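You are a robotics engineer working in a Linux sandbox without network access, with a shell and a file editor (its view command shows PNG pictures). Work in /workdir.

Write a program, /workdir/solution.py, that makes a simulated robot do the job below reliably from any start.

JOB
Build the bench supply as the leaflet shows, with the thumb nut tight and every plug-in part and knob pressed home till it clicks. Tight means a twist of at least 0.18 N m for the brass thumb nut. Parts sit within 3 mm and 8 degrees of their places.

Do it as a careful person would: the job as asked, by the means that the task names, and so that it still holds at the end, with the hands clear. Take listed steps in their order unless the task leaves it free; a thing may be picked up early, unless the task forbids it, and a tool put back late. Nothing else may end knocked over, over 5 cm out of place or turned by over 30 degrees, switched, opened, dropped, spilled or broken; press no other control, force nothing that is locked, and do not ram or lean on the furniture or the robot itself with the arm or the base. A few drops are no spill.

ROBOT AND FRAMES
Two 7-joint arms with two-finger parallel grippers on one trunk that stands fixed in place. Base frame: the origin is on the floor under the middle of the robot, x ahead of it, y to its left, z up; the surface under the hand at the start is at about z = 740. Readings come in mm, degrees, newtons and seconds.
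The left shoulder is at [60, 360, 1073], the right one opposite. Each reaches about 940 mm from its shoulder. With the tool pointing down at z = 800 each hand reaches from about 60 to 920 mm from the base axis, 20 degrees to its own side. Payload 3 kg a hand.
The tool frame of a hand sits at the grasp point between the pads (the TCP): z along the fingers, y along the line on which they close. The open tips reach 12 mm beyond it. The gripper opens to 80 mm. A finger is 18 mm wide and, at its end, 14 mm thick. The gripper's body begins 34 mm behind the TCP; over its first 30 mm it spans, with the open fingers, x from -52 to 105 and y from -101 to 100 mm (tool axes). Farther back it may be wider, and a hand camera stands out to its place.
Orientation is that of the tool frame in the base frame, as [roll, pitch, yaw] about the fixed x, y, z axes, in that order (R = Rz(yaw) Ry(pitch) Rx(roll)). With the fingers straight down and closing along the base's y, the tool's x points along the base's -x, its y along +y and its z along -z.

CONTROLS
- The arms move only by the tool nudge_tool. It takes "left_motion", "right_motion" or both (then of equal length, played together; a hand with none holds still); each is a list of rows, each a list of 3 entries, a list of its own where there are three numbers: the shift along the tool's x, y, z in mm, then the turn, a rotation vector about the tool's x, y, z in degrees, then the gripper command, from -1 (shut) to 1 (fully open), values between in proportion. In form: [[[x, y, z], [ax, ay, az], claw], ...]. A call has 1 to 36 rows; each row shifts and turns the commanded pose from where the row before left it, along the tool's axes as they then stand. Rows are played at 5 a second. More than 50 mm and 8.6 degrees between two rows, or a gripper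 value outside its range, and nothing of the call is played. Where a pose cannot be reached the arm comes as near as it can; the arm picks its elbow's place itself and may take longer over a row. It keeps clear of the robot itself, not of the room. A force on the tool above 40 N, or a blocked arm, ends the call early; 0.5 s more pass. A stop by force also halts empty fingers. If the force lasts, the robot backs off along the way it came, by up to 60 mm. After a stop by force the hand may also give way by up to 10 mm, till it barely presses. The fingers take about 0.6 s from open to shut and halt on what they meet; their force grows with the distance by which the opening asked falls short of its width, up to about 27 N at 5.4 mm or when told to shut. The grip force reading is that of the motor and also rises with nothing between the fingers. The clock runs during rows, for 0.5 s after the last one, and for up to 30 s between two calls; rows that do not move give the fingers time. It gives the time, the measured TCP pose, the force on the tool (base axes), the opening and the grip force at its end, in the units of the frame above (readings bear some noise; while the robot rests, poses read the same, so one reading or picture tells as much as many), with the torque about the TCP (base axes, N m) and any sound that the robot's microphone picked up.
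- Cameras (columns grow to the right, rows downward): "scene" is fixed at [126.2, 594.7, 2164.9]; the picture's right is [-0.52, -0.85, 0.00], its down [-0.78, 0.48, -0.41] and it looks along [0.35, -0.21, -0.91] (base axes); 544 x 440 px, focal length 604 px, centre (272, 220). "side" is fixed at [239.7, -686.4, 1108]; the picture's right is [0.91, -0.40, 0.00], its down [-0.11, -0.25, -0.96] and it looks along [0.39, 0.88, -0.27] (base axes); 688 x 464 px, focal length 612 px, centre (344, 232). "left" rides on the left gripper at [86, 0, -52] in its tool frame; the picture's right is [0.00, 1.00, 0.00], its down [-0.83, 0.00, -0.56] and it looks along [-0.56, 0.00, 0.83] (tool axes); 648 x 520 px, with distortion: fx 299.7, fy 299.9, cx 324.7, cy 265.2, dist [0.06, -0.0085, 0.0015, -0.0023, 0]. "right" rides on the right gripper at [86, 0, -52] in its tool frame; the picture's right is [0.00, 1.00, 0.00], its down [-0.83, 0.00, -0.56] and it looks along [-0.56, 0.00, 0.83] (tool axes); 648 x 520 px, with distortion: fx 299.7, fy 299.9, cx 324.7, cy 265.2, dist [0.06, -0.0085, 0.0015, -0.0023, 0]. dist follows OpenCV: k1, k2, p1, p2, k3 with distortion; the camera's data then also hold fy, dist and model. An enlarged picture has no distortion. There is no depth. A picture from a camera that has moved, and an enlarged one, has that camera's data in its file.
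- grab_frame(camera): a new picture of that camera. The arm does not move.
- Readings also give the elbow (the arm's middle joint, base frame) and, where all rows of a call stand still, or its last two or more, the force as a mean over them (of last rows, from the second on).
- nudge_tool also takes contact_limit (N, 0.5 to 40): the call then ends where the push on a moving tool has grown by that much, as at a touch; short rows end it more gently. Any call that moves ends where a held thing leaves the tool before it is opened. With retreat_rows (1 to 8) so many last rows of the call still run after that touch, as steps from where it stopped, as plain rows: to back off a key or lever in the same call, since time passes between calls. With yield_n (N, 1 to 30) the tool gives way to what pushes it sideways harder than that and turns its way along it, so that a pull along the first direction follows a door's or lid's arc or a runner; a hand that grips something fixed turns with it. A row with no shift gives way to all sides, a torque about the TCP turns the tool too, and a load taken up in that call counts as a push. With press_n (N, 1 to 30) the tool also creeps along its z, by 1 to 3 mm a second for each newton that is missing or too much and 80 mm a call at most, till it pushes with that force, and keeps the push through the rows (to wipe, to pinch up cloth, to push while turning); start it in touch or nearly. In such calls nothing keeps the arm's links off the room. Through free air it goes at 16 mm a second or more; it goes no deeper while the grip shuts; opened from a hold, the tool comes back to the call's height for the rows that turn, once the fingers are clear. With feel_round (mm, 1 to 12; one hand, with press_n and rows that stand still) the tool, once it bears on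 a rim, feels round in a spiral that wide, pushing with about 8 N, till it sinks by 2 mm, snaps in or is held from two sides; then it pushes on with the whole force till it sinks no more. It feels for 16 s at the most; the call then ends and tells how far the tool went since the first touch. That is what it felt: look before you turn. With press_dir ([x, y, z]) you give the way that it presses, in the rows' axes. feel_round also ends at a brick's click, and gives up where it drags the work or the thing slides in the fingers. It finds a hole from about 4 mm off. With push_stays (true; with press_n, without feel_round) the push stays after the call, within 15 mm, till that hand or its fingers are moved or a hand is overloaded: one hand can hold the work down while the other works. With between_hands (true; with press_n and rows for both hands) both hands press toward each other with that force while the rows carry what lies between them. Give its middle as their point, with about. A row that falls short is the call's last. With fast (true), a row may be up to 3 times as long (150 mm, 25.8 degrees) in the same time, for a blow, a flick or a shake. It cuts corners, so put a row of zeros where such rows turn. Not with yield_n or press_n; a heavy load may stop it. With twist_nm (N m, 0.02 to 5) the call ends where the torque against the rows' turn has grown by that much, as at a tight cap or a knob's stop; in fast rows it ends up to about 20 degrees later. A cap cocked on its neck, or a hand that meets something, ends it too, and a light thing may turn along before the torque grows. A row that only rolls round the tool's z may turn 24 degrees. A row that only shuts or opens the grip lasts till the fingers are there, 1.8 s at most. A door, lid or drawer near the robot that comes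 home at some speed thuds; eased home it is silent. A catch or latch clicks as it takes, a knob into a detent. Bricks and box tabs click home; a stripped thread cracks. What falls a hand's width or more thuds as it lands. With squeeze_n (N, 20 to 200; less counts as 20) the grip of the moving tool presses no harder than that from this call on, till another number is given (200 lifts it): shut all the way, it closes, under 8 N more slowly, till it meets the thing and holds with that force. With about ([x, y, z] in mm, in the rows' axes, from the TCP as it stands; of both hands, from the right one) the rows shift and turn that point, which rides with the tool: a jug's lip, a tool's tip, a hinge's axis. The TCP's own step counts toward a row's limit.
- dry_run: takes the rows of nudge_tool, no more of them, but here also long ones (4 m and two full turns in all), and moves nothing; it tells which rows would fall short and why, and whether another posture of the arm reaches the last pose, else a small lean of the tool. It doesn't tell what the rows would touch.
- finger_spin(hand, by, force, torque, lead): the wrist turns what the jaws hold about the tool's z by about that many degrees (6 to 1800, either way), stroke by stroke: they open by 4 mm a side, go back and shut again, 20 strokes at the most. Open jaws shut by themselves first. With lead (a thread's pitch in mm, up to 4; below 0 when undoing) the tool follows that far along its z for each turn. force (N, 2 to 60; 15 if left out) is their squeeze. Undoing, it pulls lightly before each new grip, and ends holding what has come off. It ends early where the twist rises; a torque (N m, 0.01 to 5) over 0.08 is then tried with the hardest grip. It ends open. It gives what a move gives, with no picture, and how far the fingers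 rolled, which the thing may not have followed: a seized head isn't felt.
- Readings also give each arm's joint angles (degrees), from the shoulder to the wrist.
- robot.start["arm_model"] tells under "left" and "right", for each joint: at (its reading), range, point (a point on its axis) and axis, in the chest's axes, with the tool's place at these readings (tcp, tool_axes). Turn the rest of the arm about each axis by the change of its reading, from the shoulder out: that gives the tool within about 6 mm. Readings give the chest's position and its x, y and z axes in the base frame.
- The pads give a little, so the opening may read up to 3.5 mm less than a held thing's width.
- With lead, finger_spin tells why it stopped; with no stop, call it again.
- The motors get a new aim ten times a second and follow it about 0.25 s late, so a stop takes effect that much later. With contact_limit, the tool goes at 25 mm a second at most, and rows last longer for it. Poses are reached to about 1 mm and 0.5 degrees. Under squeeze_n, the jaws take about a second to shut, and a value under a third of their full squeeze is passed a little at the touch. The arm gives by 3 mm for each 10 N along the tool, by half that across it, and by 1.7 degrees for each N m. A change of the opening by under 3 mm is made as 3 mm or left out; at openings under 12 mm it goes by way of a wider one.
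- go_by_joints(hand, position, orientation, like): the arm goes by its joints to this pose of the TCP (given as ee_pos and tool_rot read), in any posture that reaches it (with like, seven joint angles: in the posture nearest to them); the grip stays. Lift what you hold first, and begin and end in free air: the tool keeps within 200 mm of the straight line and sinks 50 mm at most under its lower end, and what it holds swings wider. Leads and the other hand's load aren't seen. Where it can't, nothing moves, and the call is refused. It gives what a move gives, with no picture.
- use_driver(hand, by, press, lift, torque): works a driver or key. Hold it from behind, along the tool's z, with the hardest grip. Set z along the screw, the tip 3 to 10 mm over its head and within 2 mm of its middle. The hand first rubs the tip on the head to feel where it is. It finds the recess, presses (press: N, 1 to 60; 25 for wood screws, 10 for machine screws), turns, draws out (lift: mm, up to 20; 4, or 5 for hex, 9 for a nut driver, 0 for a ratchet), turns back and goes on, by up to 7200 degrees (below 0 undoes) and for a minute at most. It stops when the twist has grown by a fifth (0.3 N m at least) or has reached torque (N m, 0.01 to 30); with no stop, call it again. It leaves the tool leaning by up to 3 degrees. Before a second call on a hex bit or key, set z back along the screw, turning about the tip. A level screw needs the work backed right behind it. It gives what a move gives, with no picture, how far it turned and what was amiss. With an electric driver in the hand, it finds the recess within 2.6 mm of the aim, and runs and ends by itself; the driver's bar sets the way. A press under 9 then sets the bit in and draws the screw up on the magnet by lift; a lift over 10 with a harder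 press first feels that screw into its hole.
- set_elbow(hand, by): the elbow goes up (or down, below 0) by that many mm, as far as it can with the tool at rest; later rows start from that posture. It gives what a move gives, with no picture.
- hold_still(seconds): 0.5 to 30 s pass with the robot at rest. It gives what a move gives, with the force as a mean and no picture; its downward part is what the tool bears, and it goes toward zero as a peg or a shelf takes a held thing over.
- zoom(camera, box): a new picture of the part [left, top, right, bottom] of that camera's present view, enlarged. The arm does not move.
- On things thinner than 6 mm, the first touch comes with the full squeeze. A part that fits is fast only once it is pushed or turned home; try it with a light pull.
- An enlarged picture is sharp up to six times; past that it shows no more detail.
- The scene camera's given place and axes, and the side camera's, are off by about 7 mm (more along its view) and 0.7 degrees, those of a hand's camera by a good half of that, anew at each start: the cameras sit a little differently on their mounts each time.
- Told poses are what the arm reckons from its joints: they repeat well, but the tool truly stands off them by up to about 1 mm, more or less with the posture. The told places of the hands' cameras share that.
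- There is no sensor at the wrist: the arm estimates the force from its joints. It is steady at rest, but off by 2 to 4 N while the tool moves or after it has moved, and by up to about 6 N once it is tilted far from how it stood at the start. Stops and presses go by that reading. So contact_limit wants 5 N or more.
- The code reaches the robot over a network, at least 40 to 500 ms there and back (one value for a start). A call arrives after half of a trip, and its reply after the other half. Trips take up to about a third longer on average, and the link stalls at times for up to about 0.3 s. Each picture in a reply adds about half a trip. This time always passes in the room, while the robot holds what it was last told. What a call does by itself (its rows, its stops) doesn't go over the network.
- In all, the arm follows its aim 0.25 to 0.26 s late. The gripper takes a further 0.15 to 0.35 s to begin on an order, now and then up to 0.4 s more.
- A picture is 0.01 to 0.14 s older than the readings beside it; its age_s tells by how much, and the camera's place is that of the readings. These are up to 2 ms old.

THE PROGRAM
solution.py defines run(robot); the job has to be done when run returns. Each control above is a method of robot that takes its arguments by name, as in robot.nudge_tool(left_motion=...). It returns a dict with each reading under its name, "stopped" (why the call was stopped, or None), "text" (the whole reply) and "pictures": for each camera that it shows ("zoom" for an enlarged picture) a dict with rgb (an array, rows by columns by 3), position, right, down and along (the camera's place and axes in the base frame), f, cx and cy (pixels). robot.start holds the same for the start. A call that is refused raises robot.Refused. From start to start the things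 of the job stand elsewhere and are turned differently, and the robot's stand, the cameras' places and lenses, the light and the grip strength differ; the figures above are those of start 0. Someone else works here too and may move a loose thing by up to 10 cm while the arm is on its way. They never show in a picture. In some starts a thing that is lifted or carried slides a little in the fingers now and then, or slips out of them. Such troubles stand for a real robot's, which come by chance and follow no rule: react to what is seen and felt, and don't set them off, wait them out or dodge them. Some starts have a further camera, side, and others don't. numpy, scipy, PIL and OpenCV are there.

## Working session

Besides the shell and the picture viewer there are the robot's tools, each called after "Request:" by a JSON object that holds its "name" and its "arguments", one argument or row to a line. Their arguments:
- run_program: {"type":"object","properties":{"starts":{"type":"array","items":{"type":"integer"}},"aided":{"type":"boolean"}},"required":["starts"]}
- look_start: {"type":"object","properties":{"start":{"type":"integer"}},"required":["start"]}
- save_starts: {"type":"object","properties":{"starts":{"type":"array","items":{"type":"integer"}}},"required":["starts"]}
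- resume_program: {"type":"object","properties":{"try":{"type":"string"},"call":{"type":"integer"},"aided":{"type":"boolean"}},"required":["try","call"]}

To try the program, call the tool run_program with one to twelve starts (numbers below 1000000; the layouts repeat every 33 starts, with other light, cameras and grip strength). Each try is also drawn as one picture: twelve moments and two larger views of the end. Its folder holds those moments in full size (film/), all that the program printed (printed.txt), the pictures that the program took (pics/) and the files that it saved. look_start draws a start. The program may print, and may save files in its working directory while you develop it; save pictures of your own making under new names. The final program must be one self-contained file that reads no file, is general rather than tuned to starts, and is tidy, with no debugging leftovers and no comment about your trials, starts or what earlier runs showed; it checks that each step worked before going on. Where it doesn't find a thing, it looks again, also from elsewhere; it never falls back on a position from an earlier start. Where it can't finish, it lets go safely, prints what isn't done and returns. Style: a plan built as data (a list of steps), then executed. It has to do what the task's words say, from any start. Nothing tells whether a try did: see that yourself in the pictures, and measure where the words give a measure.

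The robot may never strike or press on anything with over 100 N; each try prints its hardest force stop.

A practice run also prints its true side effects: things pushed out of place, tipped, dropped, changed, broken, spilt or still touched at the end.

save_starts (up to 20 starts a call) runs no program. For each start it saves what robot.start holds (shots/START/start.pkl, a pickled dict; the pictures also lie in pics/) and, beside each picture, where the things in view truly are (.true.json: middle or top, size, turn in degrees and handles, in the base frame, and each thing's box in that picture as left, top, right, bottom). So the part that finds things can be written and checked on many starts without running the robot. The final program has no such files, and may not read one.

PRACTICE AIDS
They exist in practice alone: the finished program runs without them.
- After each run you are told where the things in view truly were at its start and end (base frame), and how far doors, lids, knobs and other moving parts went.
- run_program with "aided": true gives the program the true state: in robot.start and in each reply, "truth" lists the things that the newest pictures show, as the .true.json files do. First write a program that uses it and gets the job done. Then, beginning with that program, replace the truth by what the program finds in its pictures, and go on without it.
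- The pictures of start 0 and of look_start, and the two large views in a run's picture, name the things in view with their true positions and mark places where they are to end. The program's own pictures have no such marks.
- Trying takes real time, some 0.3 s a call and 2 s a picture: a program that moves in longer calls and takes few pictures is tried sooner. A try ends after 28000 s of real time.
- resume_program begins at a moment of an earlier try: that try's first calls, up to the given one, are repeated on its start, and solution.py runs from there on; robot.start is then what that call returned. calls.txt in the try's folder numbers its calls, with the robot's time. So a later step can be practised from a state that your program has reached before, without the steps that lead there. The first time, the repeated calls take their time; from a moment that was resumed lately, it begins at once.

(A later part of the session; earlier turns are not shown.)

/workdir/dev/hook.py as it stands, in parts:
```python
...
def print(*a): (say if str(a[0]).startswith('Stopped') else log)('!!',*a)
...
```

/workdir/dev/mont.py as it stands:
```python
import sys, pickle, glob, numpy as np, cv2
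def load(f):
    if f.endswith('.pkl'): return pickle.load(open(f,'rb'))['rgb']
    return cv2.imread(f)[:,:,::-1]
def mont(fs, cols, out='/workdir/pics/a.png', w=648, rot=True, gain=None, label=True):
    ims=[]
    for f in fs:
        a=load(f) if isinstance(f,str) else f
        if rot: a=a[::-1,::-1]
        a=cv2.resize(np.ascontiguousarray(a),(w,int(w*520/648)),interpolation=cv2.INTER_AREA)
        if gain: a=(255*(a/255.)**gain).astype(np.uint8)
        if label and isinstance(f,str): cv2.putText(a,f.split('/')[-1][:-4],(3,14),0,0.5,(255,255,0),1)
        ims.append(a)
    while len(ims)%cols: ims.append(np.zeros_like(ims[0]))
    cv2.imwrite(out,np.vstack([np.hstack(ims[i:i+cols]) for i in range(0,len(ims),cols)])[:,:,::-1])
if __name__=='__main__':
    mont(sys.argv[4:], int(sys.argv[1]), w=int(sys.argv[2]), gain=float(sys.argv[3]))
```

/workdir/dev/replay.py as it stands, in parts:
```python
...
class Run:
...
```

```bash
cd /workdir/dev; cat lg.sh; cat hook.py; W=260 ./lg.sh 021_start2 96 116; ls ../runs/021_start2 | head -30; ls ../runs/021_start2/film
```

```text
#!/bin/bash
# lg.sh RUN FROM TO : log without plain moves
awk -v a=${2:-0} -v b=${3:-99999} '{n=substr($1,2)+0} n>=a && n<=b' /workdir/runs/$1/log.txt | grep -vE "^\[[0-9]+\] +(nudge_tool|go_by_joints) (left|right) n[0-9]+  t.* g[-0-9.]+ *$" | sed -e 's/; the commanded pose now lies on the row.s line, as far along as the tool got//' -e 's/the force on the tool changed by as much as was asked/CONTACT/g' -e 's/stops so far.*//' -e 's/ q o/ o/' -e 's/nudge_tool //' -e 's/  */ /g' | cut -c1-${W:-400}
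# ======== dev hook
import pickle, time, io, base64, zlib, sys, traceback
np.set_printoptions(precision=1, suppress=True, linewidth=200)
class DEV: n=0; job=None; views=[]; t0=time.time(); last=None; verbose=False; pics=0; events=[]; truth={}
NAME={'ring transformer':'ring transformer','clamp disc':'clamp disc','brass thumb nut':'thumb nut','finned regulator':'regulator','fan cassette':'fan','blue capacitor':'capacitor','square rectifier':'rectifier','orange relay':'relay','red blade fuse':'red fuse','blue blade fuse':'blue fuse','yellow blade fuse':'yellow fuse'}
LOG=open('log.txt','w')
_print=print
def log(*a): _print(f'[{DEV.n}]',*a,file=LOG,flush=True)
def say(*a): _print(f'[{DEV.n}]',*a); log(*a)
class Proxy:
    def __init__(s,robot,start): s.robot=robot; s.start=start; s.Refused=robot.Refused
    def __getattr__(s,name):
        f=getattr(s.robot,name)
        def g(**k):
            try: r=f(**k)
            except s.Refused as e: DEV.n+=1; log('!! REFUSED',name,str(e)[:300]); raise
            DEV.n+=1
            if r.get('truth'): DEV.truth=r['truth']
            if name!='zoom':
                h=k.get('hand') or ('left' if 'left_motion' in k else 'right')
                o={a:(np.round(b,2).tolist() if a=='press_dir' else b) for a,b in k.items() if 'motion' not in a and name!='go_by_joints'}
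                extra=[l for l in r['text'].split('\n') if l.strip() and not l.startswith(('stopped','left_','right_','chest','t:','left joints','right joints','stops so far'))]
                log(f"   {name} {h} n{len(k.get(h+'_motion',[]))} {o or ''} t{r['t']:.0f} p{np.array(r[h+'_ee_pos'])} r{np.array(r[h+'_tool_rot'])} F{np.array(r[h+'_wrist_force'])}{' M'+str(r[h+'_moment']) if name=='finger_spin' or 'twist_nm' in k else ''} q{np.int32(r[h+'_joint angles']) if name=='go_by_joints' else ''} o{r[h+'_opening']} g{r[h+'_grasp_force']}",r['stopped'] or '',' | '.join(extra))
            else: DEV.pics+=1
            return r
        return g
def overlay(v,items,g=0.7):
    im=(255*(v.rgb/255.)**g).astype(np.uint8); im[v.free==0]=(im[v.free==0]*0.6).astype(np.uint8)
    for shape,pose,col in items:
        sh,_=shape.edges_from((inverse(pose)@v.pose)[:3,3]); P=carry(pose,shape.edge[sh]); P=P[carry(inverse(v.pose),P)[:,2]>10]
        for u in v.project(P):
            if abs(u).max()<5000: cv2.circle(im,tuple(np.int32((u+.5)*16-8)),14,col,-1,cv2.LINE_AA,4)
    return im
def snap(name,views,items):
    for i,v in enumerate(views): cv2.imwrite(f'o{DEV.n:04d}_{name.replace(" ","")}{i}.jpg',overlay(v,items)[:,:,::-1],[1,85])
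def err(kind,pose,axes=None):
    c=[t for t in DEV.truth if NAME.get(t['name'])==kind.name]
    if not c: return ''
    t=min(c,key=lambda t:np.linalg.norm(pose[:3,3]-t['centre'])); e=pose[:3,3]-t['centre']
    if axes is not None: e=e@axes[:3,:3]
    return f"err{e} tilt {angle(pose[:3,2],Z):.1f}/{t['tilt']}"
_look=Arm.look
def look(self,*a,**k):
    v=_look(self,*a,**k); v.n=DEV.n; DEV.last=v
    DEV.views.append(dict(n=DEV.n,side=self.side,tool=v.tool,opening=v.opening,lens=v.lens,mount=self.camera.mount,tint=self.camera.tint,truth=DEV.truth,other=self.other.pose,other_opening=self.other.opening)); return v
Arm.look=look
def event(what,**k): DEV.events.append(dict(what=what,n=DEV.n,**k))
_held=search_held
def search_held(kind,views,guess,tool,spread):
    t=time.time(); s=_held(kind,views,guess,tool,spread)
    d=step_of(inverse(frame(tool[:3,:3],guess[:3,3]))@s.pose@inverse(guess)@frame(tool[:3,:3],guess[:3,3]))
    log(f'held {kind.name} {s.quality:.2f}/{s.support:.2f} moved {d}',err(kind,s.pose,tool),f'{time.time()-t:.1f}s')
    event('held',kind=kind.name,views=[v.n for v in views],guess=guess,tool=tool,spread=spread,pose=s.pose,state=state())
    snap('held_'+kind.name,views,[(kind.shape,s.pose,(255,0,255))]); return s
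_examine=Lookout.examine
_search=search_part
def search_part(kind,views,spot,ground,guess=None):
    s=_search(kind,views,spot,ground,guess)
    if guess is not None:
        log(f'part {kind.name} {s.quality:.2f}/{s.support:.2f} at {s.pose[:3,3]} moved {np.array(gap(guess,s.pose))}',err(kind,s.pose)); snap('part_'+kind.name,views[-1:],[(kind.shape,s.pose,(255,0,255))])
        event('part',kind=kind.name,views=[v.n for v in views],guess=guess,pose=s.pose,state=state())
    return s
def examine(self,part,views):
    r=_examine(self,part,views); log('  settled',part.pose[:3,3],err(part.kind,part.pose)); return r
Lookout.examine=examine
_find=find_parts
def find_parts(kinds,views,corners,ground,mirages):
    t=time.time(); T=_find(kinds,views,corners,ground,mirages)
    log(f'find {len(T)}/{len(kinds)} {time.time()-t:.0f}s:','; '.join(f'{s.kind.name[:9]} {s.worth:.2f} {s.pose[:3,3].round()} t{angle(s.pose[:3,2],Z):.0f}' for s in T))
    event('find',kinds=[k.name for k in kinds],views=[v.n for v in views],corners=corners,state=state())
    snap('find',views,[(s.kind.shape,s.pose,(255,0,255)) for s in T]); return T
def wrap(obj,name,show):
    f=obj[name] if isinstance(obj,dict) else getattr(obj,name)
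    def g(*a,**k):
        t=time.time(); r=f(*a,**k); log(name,show(r,*a,**k),f'{time.time()-t:.1f}s'); return r
    if isinstance(obj,dict): obj[name]=g
    else: setattr(obj,name,g)
def pz(p): return 'None' if p is None else f'{p[:3,3]} yaw {heading(p):.1f}'
for nm in ('calibrate','find_board','find_mat','find_leaflet'): wrap(globals(),nm,lambda r,*a:f'{pz(r[0])} {r[1]:.2f}')
wrap(globals(),'sight_fingers',lambda r,v:f'{r:.2f} {v[0].camera.mount[:3,3]}')
_cb=Lookout.check_board
def check_board(self,view):
    before=self.bench.board; st=state(); r=refine(BOARD,[self.past_load(view)],before,(2,2,1.5,.3,.3,.6),(2.5,1.5,.9,.6,.4))
    log('board',pz(r[0]),f'{r[1]:.2f}'); event('board',views=[view.n],pose=r[0],state=st)
    if r[1]<0.75: snap('board',[view],[(BOARD,r[0],(255,0,255))])
    return _cb(self,view)
Lookout.check_board=check_board
_ih=Lookout.is_home
def is_home(self,part,seat):
    r=_ih(self,part,seat); s=refine(part.kind.shape,[self.bench.mask(DEV.last,part,seat[:3,3])],seat,(1,1,2,2,2,2),(2.5,1.5,1,.7))[1]
    log('home',part.kind.name,r,f'{s:.2f}',step_of(inverse(seat)@part.pose),err(part.kind,seat)); event('home',kind=part.kind.name,views=[DEV.n],seat=seat,state=state())
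    snap('home_'+part.kind.name,[DEV.last],[(part.kind.shape,seat,(255,0,255))]); return r
Lookout.is_home=is_home
def ch(c): return 'NONE' if not c else f'{c.arm.side} {c.grasp.entry} w{c.grasp.width:.0f} lean{angle(c.tool[:3,2],-Z):.0f} c{c.cost:.1f} at {c.tool[:3,3]} g{c.grasp.pose[:3,3]}'
_pick=Planner.pick
def ppick(self,pose,ground,*a,**k):
    t=time.time(); c=_pick(self,pose,ground,*a,**k)
    if not a: log('plan pick',ch(c),f'{time.time()-t:.1f}s')
    return c
Planner.pick=ppick
wrap(Planner,'put_down',lambda r,*a:ch(r))
wrap(Planner,'snatch',lambda r,*a:ch(r))
def state():
    j=DEV.job; b=j.bench
    return dict(board=b.board,mat=b.mat,leaflet=b.leaflet,parts=[{k:v for k,v in vars(p).items() if k!='kind'} for p in b.parts],
      arms=[dict(mount=a.camera.mount,tint=a.camera.tint,claw=a.claw,hold=a.hold,up=a.up,unsure=a.unsure,load=b.parts.index(a.load) if a.load else None) for a in (j.left,j.right)],n=DEV.n,step=DEV.step,readings={k:v for k,v in j.left.readings.items() if k.startswith(('left_','right_'))})
STATES={}; DEV.step=0
def dump(): pickle.dump(dict(states=STATES,views=DEV.views,events=DEV.events,start=DEV.start),open('dev.pkl','wb'))
def stage(name):
    f=getattr(Job,name)
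    def g(self,*a,**k):
        STATES[DEV.n]=state(); log('==',name,PLAN[DEV.step].kind.name if DEV.step<len(PLAN) else '',f'real {time.time()-DEV.t0:.0f}s'); return f(self,*a,**k)
    setattr(Job,name,g)
for nm in ('pick','hand_over','put_down','fit','recover','make_room','let_go','finish'): stage(nm)
_co=Job.carry_out
def carry_out(self,step):
    DEV.step=[s is step for s in PLAN].index(True)
    if DEV.step<FIRST: return
    if DEV.step>=LAST: raise SystemExit
    try: return _co(self,step)
    finally: dump()
Job.carry_out=carry_out
_init=Job.__init__
def init(self,*a): _init(self,*a); DEV.job=self
Job.__init__=init
_run=run
FIRST,LAST,RESUME,RESUMES=0,99,None,[]
def print(*a): (say if str(a[0]).startswith('Stopped') else log)('!!',*a)
FINAL=True
def final_look():
    j=DEV.job; b=j.bench; out=[]
    for yaw in (0,70):
        j.left.travel(j.left.vantage(b.board[:3,3],270,30,[yaw])); v=j.left.look(b.board[:3,3],165); out.append(v)
        cv2.imwrite(f'final{yaw}.jpg',(255*(v.rgb/255.)**.7).astype(np.uint8)[::-1,::-1,::-1])
    event('final',views=[v.n for v in out],state=state()); j.left.park()
def restore(self):
    j=DEV.job; b=j.bench; s=RESUME['state']; b.board,b.mat,b.leaflet=s['board'],s['mat'],s['leaflet']
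    for p,d in zip(b.parts,s['parts']): vars(p).update(d)
    for a,d in zip((j.left,j.right),s['arms']):
        a.camera.mount,a.camera.tint,a.claw,a.hold=d['mount'],d['tint'],d['claw'],d['hold']; a.load=None if d['load'] is None else b.parts[d['load']]
        a.readings.update(s['readings']); a.unsure=d.get('unsure',False); a.up=d.get('up',-Z)
    j.left.play(j.left.still(1))
def run(robot):
    global FIRST,RESUME
    start=robot.start; DEV.now=start
    if start.get('t',1)>0:
        near=lambda r:sum(np.linalg.norm(np.subtract(r['state']['readings'][k],start[k])) for k in ('left_ee_pos','right_ee_pos')) if 'left_ee_pos' in start else 0
        RESUME=min(RESUMES,key=near)
    if RESUME:
        start=RESUME['start']; DEV.n=RESUME['state']['n']; FIRST=RESUME['state']['step']; Lookout.set_up=restore
        for p in start['pictures'].values(): p['rgb']=np.zeros(p['shape'],np.uint8)
    DEV.start={**start,'pictures':{k:{**{a:b for a,b in p.items() if a!='rgb'},'shape':p['rgb'].shape} for k,p in start['pictures'].items()}}
    P=Proxy(robot,start)
    try:
        _run(P)
        if FINAL: final_look()
    except SystemExit: pass
    except Exception: say(traceback.format_exc()[-330:])
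    finally: dump(); say(f'real {time.time()-DEV.t0:.0f}s, {DEV.pics} pictures')
[97] held clamp disc 0.70/0.92 moved [ 0. 0. -1. -0. -0.6 0. ] err[ 0.3 -0.2 -0. ] tilt 0.5/0 0.1s
[97] == fit clamp disc real 266s
[101] held clamp disc 0.47/0.95 moved [-0.2 -0. -0. -0.2 0.9 0.2] err[-0.4 -0.1 -0.1] tilt 1.2/1 0.1s
[101] board [616. 244.3 768.1] yaw -90.0 0.83
[102] left n2 {'contact_limit': 10} t197 p[675.7 347.1 846.6] r[-179.9 0.7 178. ] F[-0.2 -0.9 -0.1] o20.7 g32.2 
[103] held clamp disc 0.38/0.94 moved [ 0.1 -0. -0.1 -0. 0. -0. ] err[-0.5 0.1 -0.8] tilt 0.3/1 0.2s
[103] board [615.6 244.3 768. ] yaw -90.0 0.85
[105] left n19 {'contact_limit': 7} t204 p[676.4 347.3 812.5] r[-179.4 0.6 178. ] F[-0.1 0.3 4.2] o20.7 g31.9 
[107] left n2 t206 p[678.1 344.2 813.2] r[178. 0.5 178.2] F[ 1.5 -3.8 -0.9] o29.7 g7.1 stopped in row 1 (left hand): the force on the tool passed its limit at 62 N (the readings are from after the stop); the commanded pose is now the measured one 
[107] !! clamp disc: the left hand was stopped: stopped in row 1 (left hand): the force on the tool passed its limit at 62 N (the readings are from after the stop); the commanded pose is now the measured one
[107] == recover clamp disc real 284s
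[111] go_by_joints left n0 t213 p[380.5 569.7 990.6] r[180. 0.1 179.7] F[0.6 1.8 0.8] q[-33 -22 0 154 0 47 -33] o29.3 g19.2 heard: thud
calls.txt
dev.pkl
film
film.png
final0.jpg
final70.jpg
log.txt
o0057_find0.jpg
o0057_find1.jpg
o0057_find2.jpg
o0057_find3.jpg
o0057_find4.jpg
o0057_find5.jpg
o0057_find6.jpg
o0057_find7.jpg
o0057_find8.jpg
o0057_find9.jpg
o0059_part_ringtransformer0.jpg
o0062_part_ringtransformer0.jpg
o0068_held_ringtransformer0.jpg
o0071_held_ringtransformer0.jpg
o0073_held_ringtransformer0.jpg
o0083_home_ringtransformer0.jpg
o0088_part_clampdisc0.jpg
o0091_part_clampdisc0.jpg
o0097_held_clampdisc0.jpg
o0101_held_clampdisc0.jpg
o0103_held_clampdisc0.jpg
o0133_find0.jpg
o0133_find1.jpg
00_0s.png
01_29s.png
02_55s.png
03_74s.png
04_125s.png
05_162s.png
06_204s.png
07_256s.png
08_322s.png
09_379s.png
10_471s.png
11_571s.png
```

```bash
cd /workdir/dev; cat replay.py; cat exp_nut.py; cat ../mk.py; ls ../runs | tail -30
```

```text
from tools import *
KINDS={s.kind.name:s.kind for s in PLAN}
class Run:
    def __init__(s,name):
        s.dir=sorted(glob.glob(f'/workdir/runs/{name}*'.replace('/*','')))[0]; s.d=pickle.load(open(s.dir+'/dev.pkl','rb')); s.info={v['n']:v for v in s.d['views']}; s.events=s.d['events']; s.states=s.d['states']
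        s.files=dict(zip(sorted(s.info),sorted(glob.glob(s.dir+'/pics/*_zoom.png'),key=lambda f:int(f.split('/')[-1].split('_')[0]))[-len(s.info):]))
    def bench(s,st):
        b=Bench([x.kind for x in PLAN]); b.board,b.mat,b.leaflet=st['board'],st['mat'],st['leaflet']
        for p,d in zip(b.parts,st['parts']): vars(p).update(d)
        return b
    def view(s,n,st=None):
        i=s.info[n]; a=st['arms'][i['side']=='right'] if st else i
        L=i['lens']; v=View(dict(rgb=np.ascontiguousarray(cv2.imread(s.files[n])[:,:,::-1]),f=L[0,0],cx=L[0,2],cy=L[1,2]),Camera(a['mount'],a['tint']),i['tool'],i['opening']); v.n=n; v.info=i; return v
    def job(s,st):
        start=dict(s.d['start']); start['pictures']={k:{**p,'rgb':np.zeros(p['shape'],np.uint8)} for k,p in start['pictures'].items()}
        class R: pass
        r=R(); r.start=start; j=Job(r,PLAN); b=j.bench; b.board,b.mat,b.leaflet=st['board'],st['mat'],st['leaflet']
        for p,d in zip(b.parts,st['parts']): vars(p).update(d)
        for a,d in zip((j.left,j.right),st['arms']):
            a.camera.mount,a.camera.tint,a.claw,a.hold=d['mount'],d['tint'],d['claw'],d['hold']; a.load=None if d['load'] is None else b.parts[d['load']]
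            if 'readings' in st: a.readings.update(st['readings'])
        return j
    def ev(s,what,n=None): return [e for e in s.events if e['what']==what and (n is None or e['n']==n)]
_screw=Job.screw
def screw(self,step,seat,opening):
    _screw(self,step,seat,opening); L=self.left
    L.follow([L.pose@shift(0,0,HOVER)],contact_limit=8); L.shut(); out=[]
    L.play([[[0,0,0],[0,0,0.5],-1]]+L.still(3)); M0=L.reading('moment')[2]; y0=L.pose
    for i in range(10):
        L.play([[[0,0,0],[0,0,1+0.5*i],-1]]+L.still(3)); M=L.reading('moment')[2]-M0; out.append(f'{gap(y0,L.pose)[1]:.1f}:{M:.2f}')
        if abs(M)>0.4: break
    log('EXP nut',' '.join(out)); L.release(opening+6)
Job.screw=screw
"""mk.py [last=N] [resume=RUN:CALL] [extra.py ...] -> solution.py with the dev hook"""
import sys, pickle, base64, zlib, subprocess, glob
a=dict(x.split('=') for x in sys.argv[1:] if '=' in x); extra=[x for x in sys.argv[1:] if '=' not in x]
subprocess.run(['python3','/workdir/build.py','/workdir/dev/hook.py',*extra],check=True)
tail=f"\nLAST={a.get('last',99)}\n"
if 'resume' in a:
    R=[]
    for x in a['resume'].split(','):
        r,c=x.split(':'); d=pickle.load(open(glob.glob(f'/workdir/runs/{r}*/dev.pkl')[0],'rb')); R.append(dict(state=d['states'][int(c)],start=d['start']))
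        zooms={v['n'] for v in d['views']}; c=int(c)
        while c in zooms: c-=1
        R[-1]['state']['n']=c; print('resume',r,'at call',c)
    blob=base64.b64encode(zlib.compress(pickle.dumps(R))).decode()
    tail+=f"RESUMES=pickle.loads(zlib.decompress(base64.b64decode('{blob}')))\n"
open('/workdir/solution.py','a').write(tail)
014_start11
014_start2
014_start3
014_start4
014_start5
014_start6
014_start7
014_start8
014_start9
015_start0
016_start0
016_start11
016_start2
016_start5
016_start7
016_start9
017_start2
017_start5
019_start0
020_start0
021_start11
021_start12
021_start13
021_start14
021_start15
021_start16
021_start17
021_start2
021_start5
021_start9
```

```bash
cd /workdir/runs/021_start2; awk '{n=substr($1,2)+0} n>=88 && n<=135' log.txt | cut -c1-230; ls pics | sed -n 1,200p | tr '\n' ' ' | cut -c1-1500
```

```text
[88] part clamp disc 0.71/0.93 at [830.7 527.3 746.8] moved [  1.6 179.7] err[-0.3  0.3  0.8] tilt 0.2/0
[88]   settled [830.7 526.9 746.2] err[-0.3 -0.1  0.2] tilt 0.2/0
[88] plan pick left top w22 lean0 c3.1 at [830.7 526.9 756.1] g[-0.   0.   9.9] 0.6s
[89]    nudge_tool left n2  t177 p[830.2 539.  836.8] r[179.8   1.1  90.1] F[1.5 0.9 0. ] q o38.1 g0.0  
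[90]    go_by_joints left n0  t178 p[830.6 526.8 800. ] r[-179.9    0.    90. ] F[ 0.5  0.9 -0.3] q[ -12   67    0   50    0   61 -102] o38.1 g0.0  
[91] part clamp disc 0.72/0.98 at [830.5 526.8 745.1] moved [1.1 0.2] err[-0.5 -0.2 -0.9] tilt 0.0/0
[91] part clamp disc 0.75/0.85 at [830.5 526.4 744.7] moved [0.6 0.5] err[-0.5 -0.6 -1.3] tilt 0.4/0
[91]   settled [830.5 526.7 745.3] err[-0.5 -0.3 -0.7] tilt 0.0/0
[91] plan pick left top w22 lean0 c3.2 at [830.5 526.7 756.3] g[-0.   0.  10.9] 0.5s
[92]    nudge_tool left n2  t181 p[830.6 527.  801.3] r[-180.     0.1   90.1] F[ 0.4  1.1 -0.1] q o28.2 g0.1  
[93]    nudge_tool left n2  t182 p[830.5 526.7 780.4] r[-179.9    0.1   90.1] F[0.4 0.2 1. ] q o28.2 g0.0  
[94]    nudge_tool left n6 {'contact_limit': 8} t184 p[830.5 526.4 756. ] r[-179.9    0.1   90.1] F[0.  1.4 0.3] q o28.2 g0.2  
[95]    nudge_tool left n3  t186 p[830.5 526.4 756.2] r[-179.9    0.1   89.6] F[0.  1.6 0.8] q o20.9 g32.2  
[96]    nudge_tool left n2  t187 p[829.8 526.9 800.9] r[-179.9    0.1   89.6] F[-0.6  1.8 -0.1] q o20.7 g31.8  
[97] held clamp disc 0.70/0.92 moved [ 0.   0.  -1.  -0.  -0.6  0. ] err[ 0.3 -0.2 -0. ] tilt 0.5/0 0.1s
[97] == fit clamp disc real 266s
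[98]    nudge_tool left n4  t190 p[830.1 526.3 907. ] r[180.    0.1  89.6] F[ 0.3 -0.1  0.7] q o20.7 g32.2  
[99]    go_by_joints left n0  t193 p[676.2 347.3 907.3] r[-179.9   -0.1  177.5] F[ 2.   1.1 -0.4] q[  2  23  -1 112   0  44  -2] o20.7 g32.1  
[100]    nudge_tool left n2  t194 p[675.7 347.9 877.9] r[179.9  -0.6 178.1] F[ 0.6  0.9 -0.8] q o20.7 g32.4  
[101] held clamp disc 0.47/0.95 moved [-0.2 -0.  -0.  -0.2  0.9  0.2] err[-0.4 -0.1 -0.1] tilt 1.2/1 0.1s
[101] board [616.  244.3 768.1] yaw -90.0 0.83
[102]    nudge_tool left n2 {'contact_limit': 10} t197 p[675.7 347.1 846.6] r[-179.9    0.7  178. ] F[-0.2 -0.9 -0.1] q o20.7 g32.2  
[103] held clamp disc 0.38/0.94 moved [ 0.1 -0.  -0.1 -0.   0.  -0. ] err[-0.5  0.1 -0.8] tilt 0.3/1 0.2s
[103] board [615.6 244.3 768. ] yaw -90.0 0.85
[104]    nudge_tool left n2  t199 p[676.  347.2 838.8] r[-179.7    0.4  178. ] F[-1.4 -0.1 -0.9] q o20.7 g32.0  
[105]    nudge_tool left n19 {'contact_limit': 7} t204 p[676.4 347.3 812.5] r[-179.4    0.6  178. ] F[-0.1  0.3  4.2] q o20.7 g31.9  
[106]    nudge_tool left n2  t205 p[676.3 347.2 811.4] r[-179.4    0.6  178.1] F[-0.1  0.4  1.6] q o27.7 g0.0  
[107]    nudge_tool left n2  t206 p[678.1 344.2 813.2] r[178.    0.5 178.2] F[ 1.5 -3.8 -0.9] q o29.7 g7.1 stopped in row 1 (left hand): the force on the tool passed its limit at 62 N (the readings are from after the stop); the co
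[107] !! clamp disc: the left hand was stopped: stopped in row 1 (left hand): the force on the tool passed its limit at 62 N (the readings are from after the stop); the commanded pose is now the measured one
[107] == recover clamp disc real 284s
[108]    nudge_tool left n2  t207 p[678.2 344.2 813.2] r[178.    0.3 178.2] F[ 1.5 -4.  -0.7] q o29.7 g6.6  
[109]    nudge_tool left n3  t209 p[677.6 348.  857. ] r[177.9   2.6 177.9] F[  1.5  -0.1 -20.5] q o29.7 g6.3  
[110]    nudge_tool right n2  t211 p[ 380.  -499.5  989.7] r[ 180.     0.  -179.9] F[-0.7 -0.2  1.1] q o13.9 g0.0  
[111]    go_by_joints left n0  t213 p[380.5 569.7 990.6] r[180.    0.1 179.7] F[0.6 1.8 0.8] q[-33 -22   0 154   0  47 -33] o29.3 g19.2  heard: thud
[112]    go_by_joints right n0  t216 p[ 512.6 -182.6 1008.9] r[180.  -15.2 179.8] F[-0.6 -0.7 -0.3] q[ 14   1   5 124   5  68  17] o13.9 g0.0  
[114]    go_by_joints right n0  t218 p[ 512.2   47.4 1008.8] r[-180.   -14.9 -179.8] F[ 0.   0.1 -0.1] q[37 20  1 98  9 73 35] o13.9 g0.1  
[116]    go_by_joints right n0  t221 p[ 682.3   -3.3 1009.3] r[ 179.9  -15.  -179.9] F[ 0.1 -0.8 -0.9] q[28 46  0 56  7 90 26] o13.9 g0.0  
[118]    go_by_joints right n0  t223 p[ 682.3 -183.3 1009.1] r[ 179.9  -14.9 -179.9] F[-0.8  0.2  0. ] q[15 29  0 83  4 81 13] o13.9 g0.0  
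[120]    go_by_joints right n0  t226 p[ 572.3 -395.1 1036.1] r[177.6  -6.9 179.6] F[ 0.9 -0.3 -1.2] q[  0   0  -4 122   2  64  -5] o13.9 g0.1  
[121]    go_by_joints right n0  t229 p[ 380.7 -499.9  989.6] r[180.   -0.1 179.9] F[ 1.9 -1.1  0.2] q[-23 -28   0 160   0  48 -23] o13.9 g0.1  
[122]    go_by_joints left n0  t231 p[ 509.4  243.  1015.2] r[179.9 -15.  179.9] F[0.1 0.7 0.9] q[  9  -2   3 127   3  69  11] o29.5 g3.4  
[124]    go_by_joints left n0  t234 p[ 509.7  461.7 1015.1] r[179.8 -15.  179.9] F[ 0.7  0.5 -0.2] q[ -2  -2  -8 128  -3  69  -9] o29.5 g4.1  
[126]    go_by_joints left n0  t236 p[ 509.8  643.  1014.6] r[179.9 -15.  180. ] F[ 0.3  0.  -0.1] q[-28   7  -1 115  -7  70 -26] o29.5 g3.6  
[128]    go_by_joints left n0  t240 p[ 708.8  643.8 1015.2] r[179.9 -15.  179.9] F[ 0.4 -0.3 -0.1] q[-22  44   0  58  -6  90 -21] o29.5 g3.6  
[130]    go_by_joints left n0  t242 p[ 708.8  494.4 1014.7] r[179.9 -15.  180. ] F[-0.2  1.7 -0.6] q[-11  32   0  77  -3  84 -10] o29.5 g3.4  
[132]    go_by_joints left n0  t244 p[ 709.1  272.8 1015.6] r[179.9 -15.  179.9] F[1.4 0.  1.6] q[ 6 31  0 79  1 83  6] o29.5 g3.4  
[133] find 1/1 3s: clamp dis 0.61 [532. 586. 775.] t89
[133] == pick clamp disc real 327s
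[133] plan pick left side w46 lean15 c9.1 at [534.1 582.2 778.7] g[-0.   4.3 -4.5] 1.4s
[134]    go_by_joints left n0  t251 p[535.3 587.1 866.4] r[-179.8   -9.2 -170.9] F[ 0.4  0.3 -1.3] q[-23  18  -1 125  -2  45 -13] o29.5 g3.6  
[135] part clamp disc 0.45/0.56 at [536.9 588.3 773.5] moved [  5.2 113.1] err[  4.9  -0.7 -87.5] tilt 122.9/15
000_left.json 000_left.png 000_right.json 000_right.png 000_scene.json 000_scene.png 000_side.json 000_side.png 003_zoom.json 003_zoom.png 006_zoom.json 006_zoom.png 008_zoom.json 008_zoom.png 010_zoom.json 010_zoom.png 013_zoom.json 013_zoom.png 016_zoom.json 016_zoom.png 018_zoom.json 018_zoom.png 021_zoom.json 021_zoom.png 023_zoom.json 023_zoom.png 027_zoom.json 027_zoom.png 030_zoom.json 030_zoom.png 032_zoom.json 032_zoom.png 035_zoom.json 035_zoom.png 037_zoom.json 037_zoom.png 039_zoom.json 039_zoom.png 042_zoom.json 042_zoom.png 046_zoom.json 046_zoom.png 048_zoom.json 048_zoom.png 051_zoom.json 051_zoom.png 053_zoom.json 053_zoom.png 059_zoom.json 059_zoom.png 061_zoom.json 061_zoom.png 064_zoom.json 064_zoom.png 066_zoom.json 066_zoom.png 069_zoom.json 069_zoom.png 071_zoom.json 071_zoom.png 074_zoom.json 074_zoom.png 077_zoom.json 077_zoom.png 084_zoom.json 084_zoom.png 088_zoom.json 088_zoom.png 090_zoom.json 090_zoom.png 102_zoom.json 102_zoom.png 108_zoom.json 108_zoom.png 111_zoom.json 111_zoom.png 118_zoom.json 118_zoom.png 123_zoom.json 123_zoom.png 125_zoom.json 125_zoom.png 137_zoom.json 137_zoom.png 139_zoom.json 139_zoom.png 141_zoom.json 141_zoom.png 143_zoom.json 143_zoom.png 148_zoom.json 148_zoom.png 150_zoom.json 150_zoom.png 152_zoom.json 152_zoom.png 154_zoom.json 154_zoom.png 157_zoom.json 157_zoom.png 159_zoom.json 159_zoom.png 161_zoom.json 161_zoom.png 163_zoom.json 163_zoom.png 166_zoom.json 166_zoom.png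 171_zoom.json 171_zoom.png 173_zoom.js
```

```bash
cd /workdir/dev; rm -f ../pics/a.png; python3 - <<'E'
from replay import *
r=Run('021_start2/')
print([(n,r.files[n].split('/')[-1]) for n in r.files if 90<n<140])
E
python3 mont.py 3 520 0.6 ../runs/021_start2/o0097_held_clampdisc0.jpg ../runs/021_start2/o0103_held_clampdisc0.jpg ../runs/021_start2/pics/137_zoom.png ../runs/021_start2/pics/159_zoom.png ../runs/021_start2/film/06_204s.png ../runs/021_start2/film/07_256s.png; cd ..; for s in 9 11 12 13 14 15 17; do grep -A16 "== fit clamp" runs/021_start$s/log.txt | grep -A3 "n19\|n18\|n20" | cut -c1-150 | head -4; echo; done
```

```text
[(91, '111_zoom.png'), (97, '118_zoom.png'), (101, '123_zoom.png'), (103, '125_zoom.png'), (113, '137_zoom.png'), (115, '139_zoom.png'), (117, '141_zoom.png'), (119, '143_zoom.png'), (123, '148_zoom.png'), (125, '150_zoom.png'), (127, '152_zoom.png'), (129, '154_zoom.png'), (131, '157_zoom.png'), (133, '159_zoom.png'), (135, '161_zoom.png'), (137, '163_zoom.png'), (139, '166_zoom.png')]
[122]    nudge_tool left n19 {'contact_limit': 7} t203 p[722.2 298.3 813.1] r[179.9  15.  158.9] F[1.2 1.2 1.6] q o19.8 g38.2  
[123]    nudge_tool left n2  t204 p[722.1 298.4 812.8] r[179.9  15.  158.9] F[0.7 1.5 1.1] q o27.8 g0.1  
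[124]    nudge_tool left n2  t205 p[710.8 302.6 856.3] r[179.9  15.  158.9] F[1.6 0.9 1.2] q o27.8 g0.0  
[125] home clamp disc True 0.87 [-0.2  0.6  0.   0.3 -0.2 -0.3] err[-0.9 -0.7 -1.2] tilt 0.3/0

[96]    nudge_tool left n20 {'contact_limit': 7} t205 p[675.2 447.7 813.8] r[179.9   0.8 179. ] F[ 0.3 -0.6  2.1] q o21.1 g27.0  
[97]    nudge_tool left n2  t207 p[675.3 447.8 812.7] r[179.9   0.8 179. ] F[ 0.6 -0.2 -0.8] q o28.1 g0.0  
[98]    nudge_tool left n2  t208 p[675.  447.7 858.2] r[179.9   0.9 179. ] F[-0.4 -0.4 -0.9] q o28.1 g0.1  
[99] home clamp disc True 0.86 [-0.3 -0.1  0.6 -0.1 -0.1 -0.2] err[1.1 0.7 0.6] tilt 0.0/0

[104]    nudge_tool left n20 {'contact_limit': 7} t206 p[676.  297.4 812.9] r[ 180.     0.5 -171.9] F[ 0.9 -0.7 -0.1] q o19.8 g37.3  
[105]    nudge_tool left n2  t208 p[676.  297.5 812.9] r[-179.6    0.3 -171.9] F[-0.8 -0.5  1.6] q o27.9 g0.1  
[106]    nudge_tool left n2  t209 p[675.4 297.7 858.3] r[-179.7    0.3 -171.9] F[-1.5  0.6  0. ] q o27.9 g0.1  
[107] home clamp disc True 0.91 [-0.4 -0.1 -0.4 -0.5  0.6  0.3] err[ 0.2  0.6 -0.3] tilt 0.1/0

[124]    nudge_tool left n19 {'contact_limit': 7} t205 p[676.7 297.1 813.5] r[-179.9    0.6 -177. ] F[-2.1 -0.5  2.3] q o21.0 g38.0  
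[125]    nudge_tool left n2  t206 p[676.5 297.  812.7] r[-179.9    0.6 -177. ] F[-1.4 -0.7  0.9] q o28.0 g0.1  
[126]    nudge_tool left n2  t207 p[676.1 297.2 857.8] r[-179.9    0.7 -177. ] F[-0.5 -0.2  0.1] q o28.0 g0.0  
[127] home clamp disc True 0.90 [ 0.2 -0.2  0.4 -0.2 -0.2  0.2] err[0.6 0.1 0. ] tilt 0.2/0

[101]    nudge_tool left n19 {'contact_limit': 7} t180 p[676.4 347.6 813.3] r[179.9   0.9 175.3] F[ 3.2  0.4 -0.1] q o21.1 g28.0  
[102]    nudge_tool left n2  t181 p[676.5 347.5 813.3] r[179.5   0.6 175.3] F[ 3.   1.1 -0.1] q o28.2 g0.0  
[103]    nudge_tool left n2  t182 p[675.7 346.6 858.6] r[179.5   1.  175.3] F[ 1.7  0.7 -1.1] q o28.2 g0.0  
[104] home clamp disc True 0.86 [-0.2  0.1 -0.   0.  -0.   0.2] err[-0.3 -0.7  0.7] tilt 0.2/0

[92]    nudge_tool left n20 {'contact_limit': 7} t201 p[775.5 297.3 811.8] r[ 179.4    0.6 -178.9] F[ 0.6 -0.1  2.1] q o21.1 g29.5  
[93]    nudge_tool left n2  t203 p[775.4 297.2 811.4] r[ 179.5    0.6 -179.4] F[ 1.  -0.1  1.4] q o28.1 g0.5  
[94]    nudge_tool left n2  t204 p[775.5 296.8 856. ] r[ 179.4    0.6 -179.4] F[-0.3  0.5 -0.6] q o28.1 g0.1  
[95] home clamp disc True 0.89 [-0.3 -0.4 -0.9 -0.4  0.  -0. ] err[ 1.  -1.1  0.2] tilt 0.3/0

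[102]    nudge_tool left n20 {'contact_limit': 7} t192 p[725.3 347.6 813.8] r[ 179.5    1.2 -180. ] F[0.6 1.1 1.9] q o21.1 g28.1  
[103]    nudge_tool left n2  t194 p[725.3 347.4 812.5] r[179.5   1.3 180. ] F[0.3 0.2 0. ] q o28.1 g0.1  
[104]    nudge_tool left n2  t195 p[724.3 346.9 858.6] r[179.5   1.3 180. ] F[-0.2  1.1 -0.3] q o28.1 g0.1  
[105] home clamp disc True 0.85 [ 0.1  0.1 -0.1  0.1 -0.  -0.3] err[0.8 0.3 0.4] tilt 0.2/0
```

View /workdir/pics/a.png

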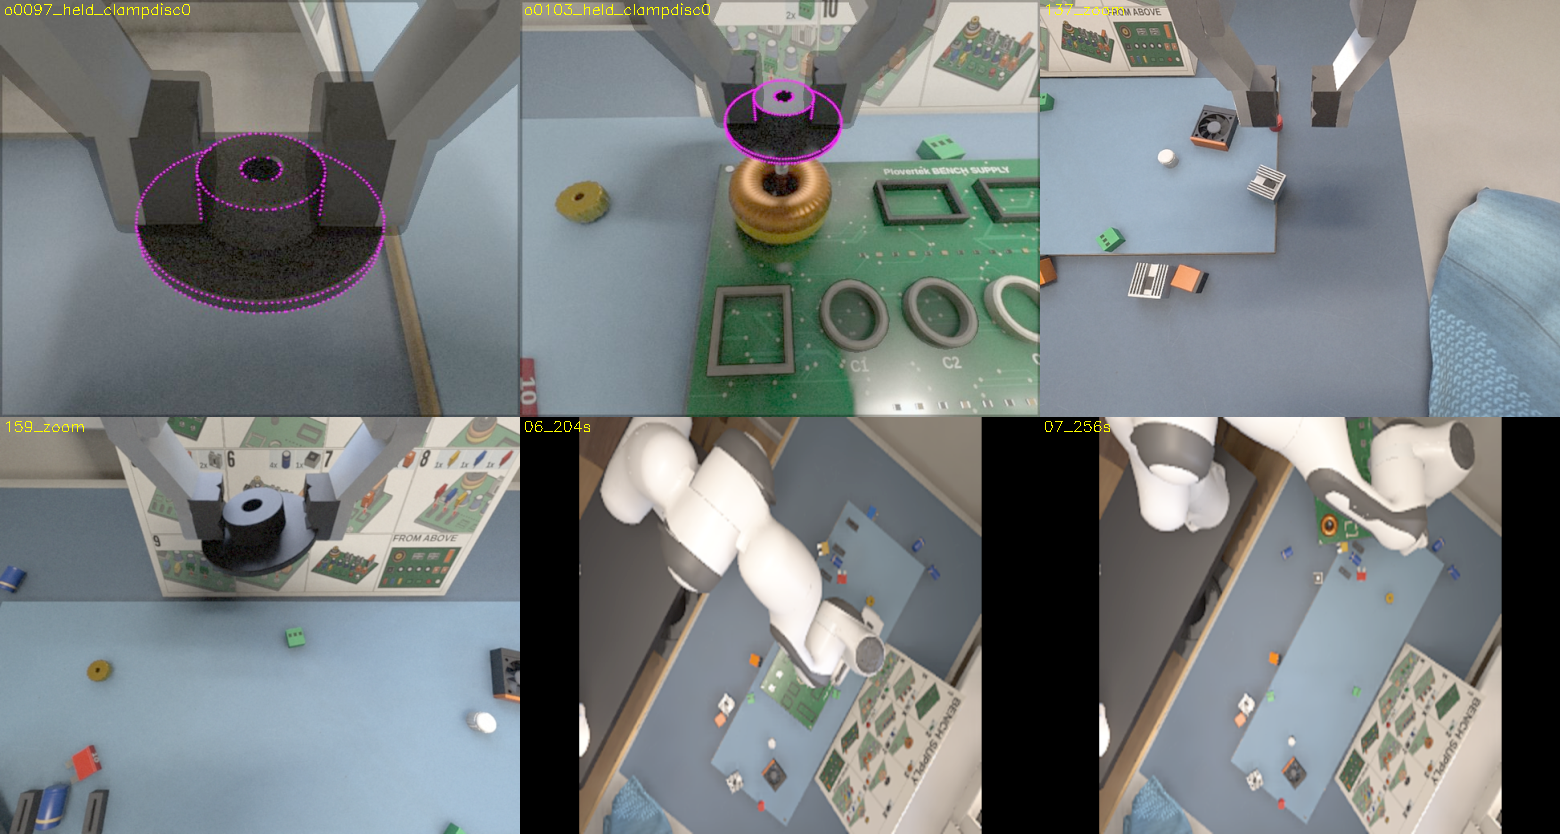

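```bash
cd /workdir/dev; W=210 ./lg.sh 021_start16 82 135 | cut -c1-210; cat s1.py; cat ../src/d_arm.py
```

```text
[83] part clamp disc 0.70/0.94 at [855.8 648.2 746.5] moved [1.3 0.7] err[-0.2 0.2 0.5] tilt 0.1/0
[83] settled [856. 648.3 746.2] err[0. 0.3 0.2] tilt 0.1/0
[83] plan pick NONE 1.5s
[83] snatch left askew w44 lean36 c2.1 at [848.6 645.7 757. ] g[-7.7 -1.2 10.8] 0.5s
[87] part clamp disc 0.54/0.98 at [855.2 647.9 745.9] moved [ 1. 97.4] err[-0.8 -0.1 -0.1] tilt 2.0/0
[87] part clamp disc 0.66/0.92 at [855.3 648. 747. ] moved [1.1 2.3] err[-0.7 0. 1. ] tilt 0.3/0
[87] settled [855.4 648.1 746.9] err[-0.6 0.1 0.9] tilt 0.2/0
[87] plan pick NONE 1.0s
[87] snatch left askew w45 lean36 c1.8 at [848.4 645.6 757. ] g[ 2.1 -7.1 10.1] 2.5s
[92] left n6 {'contact_limit': 8} t215 p[848.1 645.4 757.1] r[-179.9 -36.1 20.2] F[-1.3 0.7 -2.2] o50.7 g0.1 
[95] !! clamp disc: the jaws shut to 0 mm instead of 45 mm
[95] == recover clamp disc real 302s
[97] == pick clamp disc real 303s
[97] plan pick NONE 1.3s
[97] snatch left askew w45 lean36 c1.8 at [848.4 645.6 757. ] g[ 2.1 -7.1 10.1] 4.0s
[100] part clamp disc 0.72/0.93 at [874.6 653.8 746.5] moved [ 20.1 145.6] err[ 0.6 -0.2 0.5] tilt 0.0/0
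[100] settled [875. 653.9 746.1] err[ 1. -0.1 0.1] tilt 0.1/0
[100] plan pick NONE 0.8s
[100] snatch left askew w43 lean46 c2.9 at [865.4 648.5 756.8] g[ 1.4 10.9 10.7] 1.0s
[104] part clamp disc 0.72/0.96 at [874.4 654.2 745. ] moved [1.3 1.9] err[ 0.4 0.2 -1. ] tilt 1.8/0
[104] part clamp disc 0.77/0.85 at [874.1 653.9 746.9] moved [ 1.9 100.2] err[ 0.1 -0.1 0.9] tilt 1.5/0
[104] settled [874.1 654. 746.8] err[ 0.1 -0. 0.8] tilt 0.3/0
[104] plan pick NONE 0.6s
[104] snatch left askew w44 lean46 c2.6 at [865.1 648.8 756.8] g[-10.4 -0.5 10. ] 4.0s
[109] left n6 {'contact_limit': 8} t259 p[865. 649. 756.6] r[-179.6 -45.8 29.4] F[-2.7 -0.5 -1.8] o50.2 g0.0 
[112] !! clamp disc: the jaws shut to 0 mm instead of 44 mm
[112] == recover clamp disc real 333s
[114] == pick clamp disc real 334s
[114] plan pick NONE 0.7s
[114] snatch left askew w44 lean46 c2.6 at [865.1 648.8 756.8] g[-10.4 -0.5 10. ] 2.8s
[118] part clamp disc 0.68/0.94 at [892.7 664.9 746.8] moved [ 21.6 131.9] err[ 0.7 -0.1 0.8] tilt 0.3/0
[118] settled [893.2 665.1 746.4] err[1.2 0.1 0.4] tilt 0.3/0
[118] plan pick NONE 1.1s
[118] snatch left askew w43 lean46 c4.5 at [883.9 659.7 756.8] g[ 7.5 -7.7 10.5] 3.4s
[122] part clamp disc 0.72/0.96 at [892.2 664.5 745.6] moved [ 1.4 173.3] err[ 0.2 -0.5 -0.4] tilt 1.4/0
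[122] part clamp disc 0.77/0.93 at [892. 664.6 747.2] moved [1.6 7.3] err[ 0. -0.4 1.2] tilt 0.2/0
[122] settled [892.2 664.7 747. ] err[ 0.2 -0.3 1. ] tilt 0.1/0
[122] plan pick NONE 0.6s
[122] snatch left askew w44 lean46 c4.2 at [883.4 659.6 756.8] g[-7.2 7.1 9.7] 2.9s
[125] left n6 {'contact_limit': 8} t302 p[883.3 659.4 757.3] r[179.7 -45.9 30.1] F[-0.7 1.6 -1.6] o50.2 g0.0 
[128] !! clamp disc: the jaws shut to 0 mm instead of 44 mm
[128] == recover clamp disc real 362s
[130] == pick clamp disc real 364s
[130] plan pick NONE 0.6s
[130] snatch left askew w44 lean46 c4.0 at [882.7 661.2 756.8] g[-5.8 8.3 9.7] 4.2s
[133] part clamp disc 0.64/0.66 at [910.8 672.9 744.9] moved [ 20.5 177.8] err[-10.2 -2.1 -1.1] tilt 177.6/0
from replay import *
def ch(c): return 'NONE' if not c else f'{c.arm.side} {c.grasp.entry} w{c.grasp.width:.0f} lean{angle(c.tool[:3,2],-Z):.0f} c{c.cost:.1f} yaw {heading(c.tool):.0f} g{c.grasp.pose[:3,3]}'
for name,n in (('016_start2',943),('016_start11',389),('016_start11',397),('016_start11',413),('016_start9',761),('016_start9',750),('017_start5',518),('016_start11',131)):
    r=Run(name+'/'); n=min((k for k in r.states if k>=n),default=None); st=r.states[n]; j=r.job(st); step=PLAN[st['step']]
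    for part in [p for p in j.bench.placed() if p.kind is step.kind and not p.seated]:
        P=j.planner(step,part); g=j.bench.ground(); t=time.time(); c=P.pick(part.pose,g); t1=time.time()
        if not c: s=P.snatch(part.kind,part.pose,g); print(name,n,part.kind.name,part.pose[:3,3],f'pick {t1-t:.1f}s ->',ch(s),f'{time.time()-t1:.1f}s')
# ---------------------------------------------------------------- arms

class Linkage:
    """An arm's kinematics, to foresee what it reaches and in which posture."""

    def __init__(self, model, chest):
        self.zero = np.array(model['at'], float)
        self.low, self.high = np.array(model['range'], float).T
        self.points = carry(chest, model['point'])
        self.axes = unit(model['axis']) @ chest[:3, :3].T
        self.tool = chest @ frame(Rotation.from_matrix(np.transpose(model['tool_axes'])).as_matrix(),
                                  model['tcp'])

    def forward(self, joints):
        """The tool's pose, and a point and the axis of each joint."""
        moved, points, axes = np.eye(4), [], []
        for point, axis, by in zip(self.points, self.axes, joints - self.zero):
            points.append(moved[:3, :3] @ point + moved[:3, 3])
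            axes.append(moved[:3, :3] @ axis)
            joint = turn(axis, by)
            joint[:3, 3] = point - joint[:3, :3] @ point
            moved = moved @ joint
        return moved @ self.tool, np.array(points), np.array(axes)

    def slack(self, joints):
        return np.minimum(joints - self.low, self.high - joints)

    def descend(self, goal, joints, ease=0.6):
        """Joint angles for a pose, near the given ones; ease draws the elbow up and off the limits."""
        joints = np.array(joints, float)
        for _ in range(60):
            pose, points, axes = self.forward(joints)
            spin = cv2.Rodrigues(goal[:3, :3] @ pose[:3, :3].T)[0].ravel()
            miss = np.r_[(goal[:3, 3] - pose[:3, 3]) / 300, spin]
            jacobian = np.vstack([np.cross(axes, pose[:3, 3] - points).T / 300, axes.T])
            spread = jacobian.T @ np.linalg.inv(jacobian @ jacobian.T + 1e-3 * np.eye(6))
            wish = np.maximum(self.low + 20 - joints, 0) - np.maximum(joints - self.high + 20, 0)
            wish[2] -= 0.25 * joints[2]
            free = np.linalg.svd(jacobian)[2][-1]
            step = np.degrees(spread @ miss) + ease * free * (free @ wish)
            step *= min(1, 20 / (abs(step).max() + 1e-9))
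            before, joints = joints, np.clip(joints + step, self.low + 4, self.high - 4)
            if abs(joints - before).max() < 0.08:
                break
        return joints if np.linalg.norm(miss) < 0.005 else None

    def solve(self, goal, near=None):
        """The most comfortable posture for a pose, or None if it is out of reach."""
        if near is not None:
            return self.descend(goal, near)
        wrist = goal[:3, 3] - 210 * goal[:3, 2] - self.points[0]
        if np.linalg.norm(wrist) > 830:
            return None
        bearing = np.degrees(np.arctan2(wrist[1], wrist[0])) * self.axes[0, 2]
        seed = np.array([bearing, 10, 0, 120, 0, 50, 0.0])
        pose, _, axes = self.forward(seed)
        roll = (heading(goal) - heading(pose)) * np.sign(axes[6, 2])
        rolls = [r for r in roll + 360 * np.arange(-2, 3) if self.low[6] - 50 < r < self.high[6] + 50]
        found = [self.descend(goal, np.r_[seed[:6], np.clip(r, self.low[6] + 8, self.high[6] - 8)])
                 for r in rolls]
        return min((q for q in found if q is not None), key=self.strain, default=None)

    def strain(self, joints):
        """How near a posture comes to the limits, the stretch and a low elbow; 0 is easy."""
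        cramp = np.maximum(1 - self.slack(joints) / 22, 0).sum()
        return cramp + max(68 - joints[3], 0) / 28 + max(abs(joints[2]) - 30, 0) / 40
```

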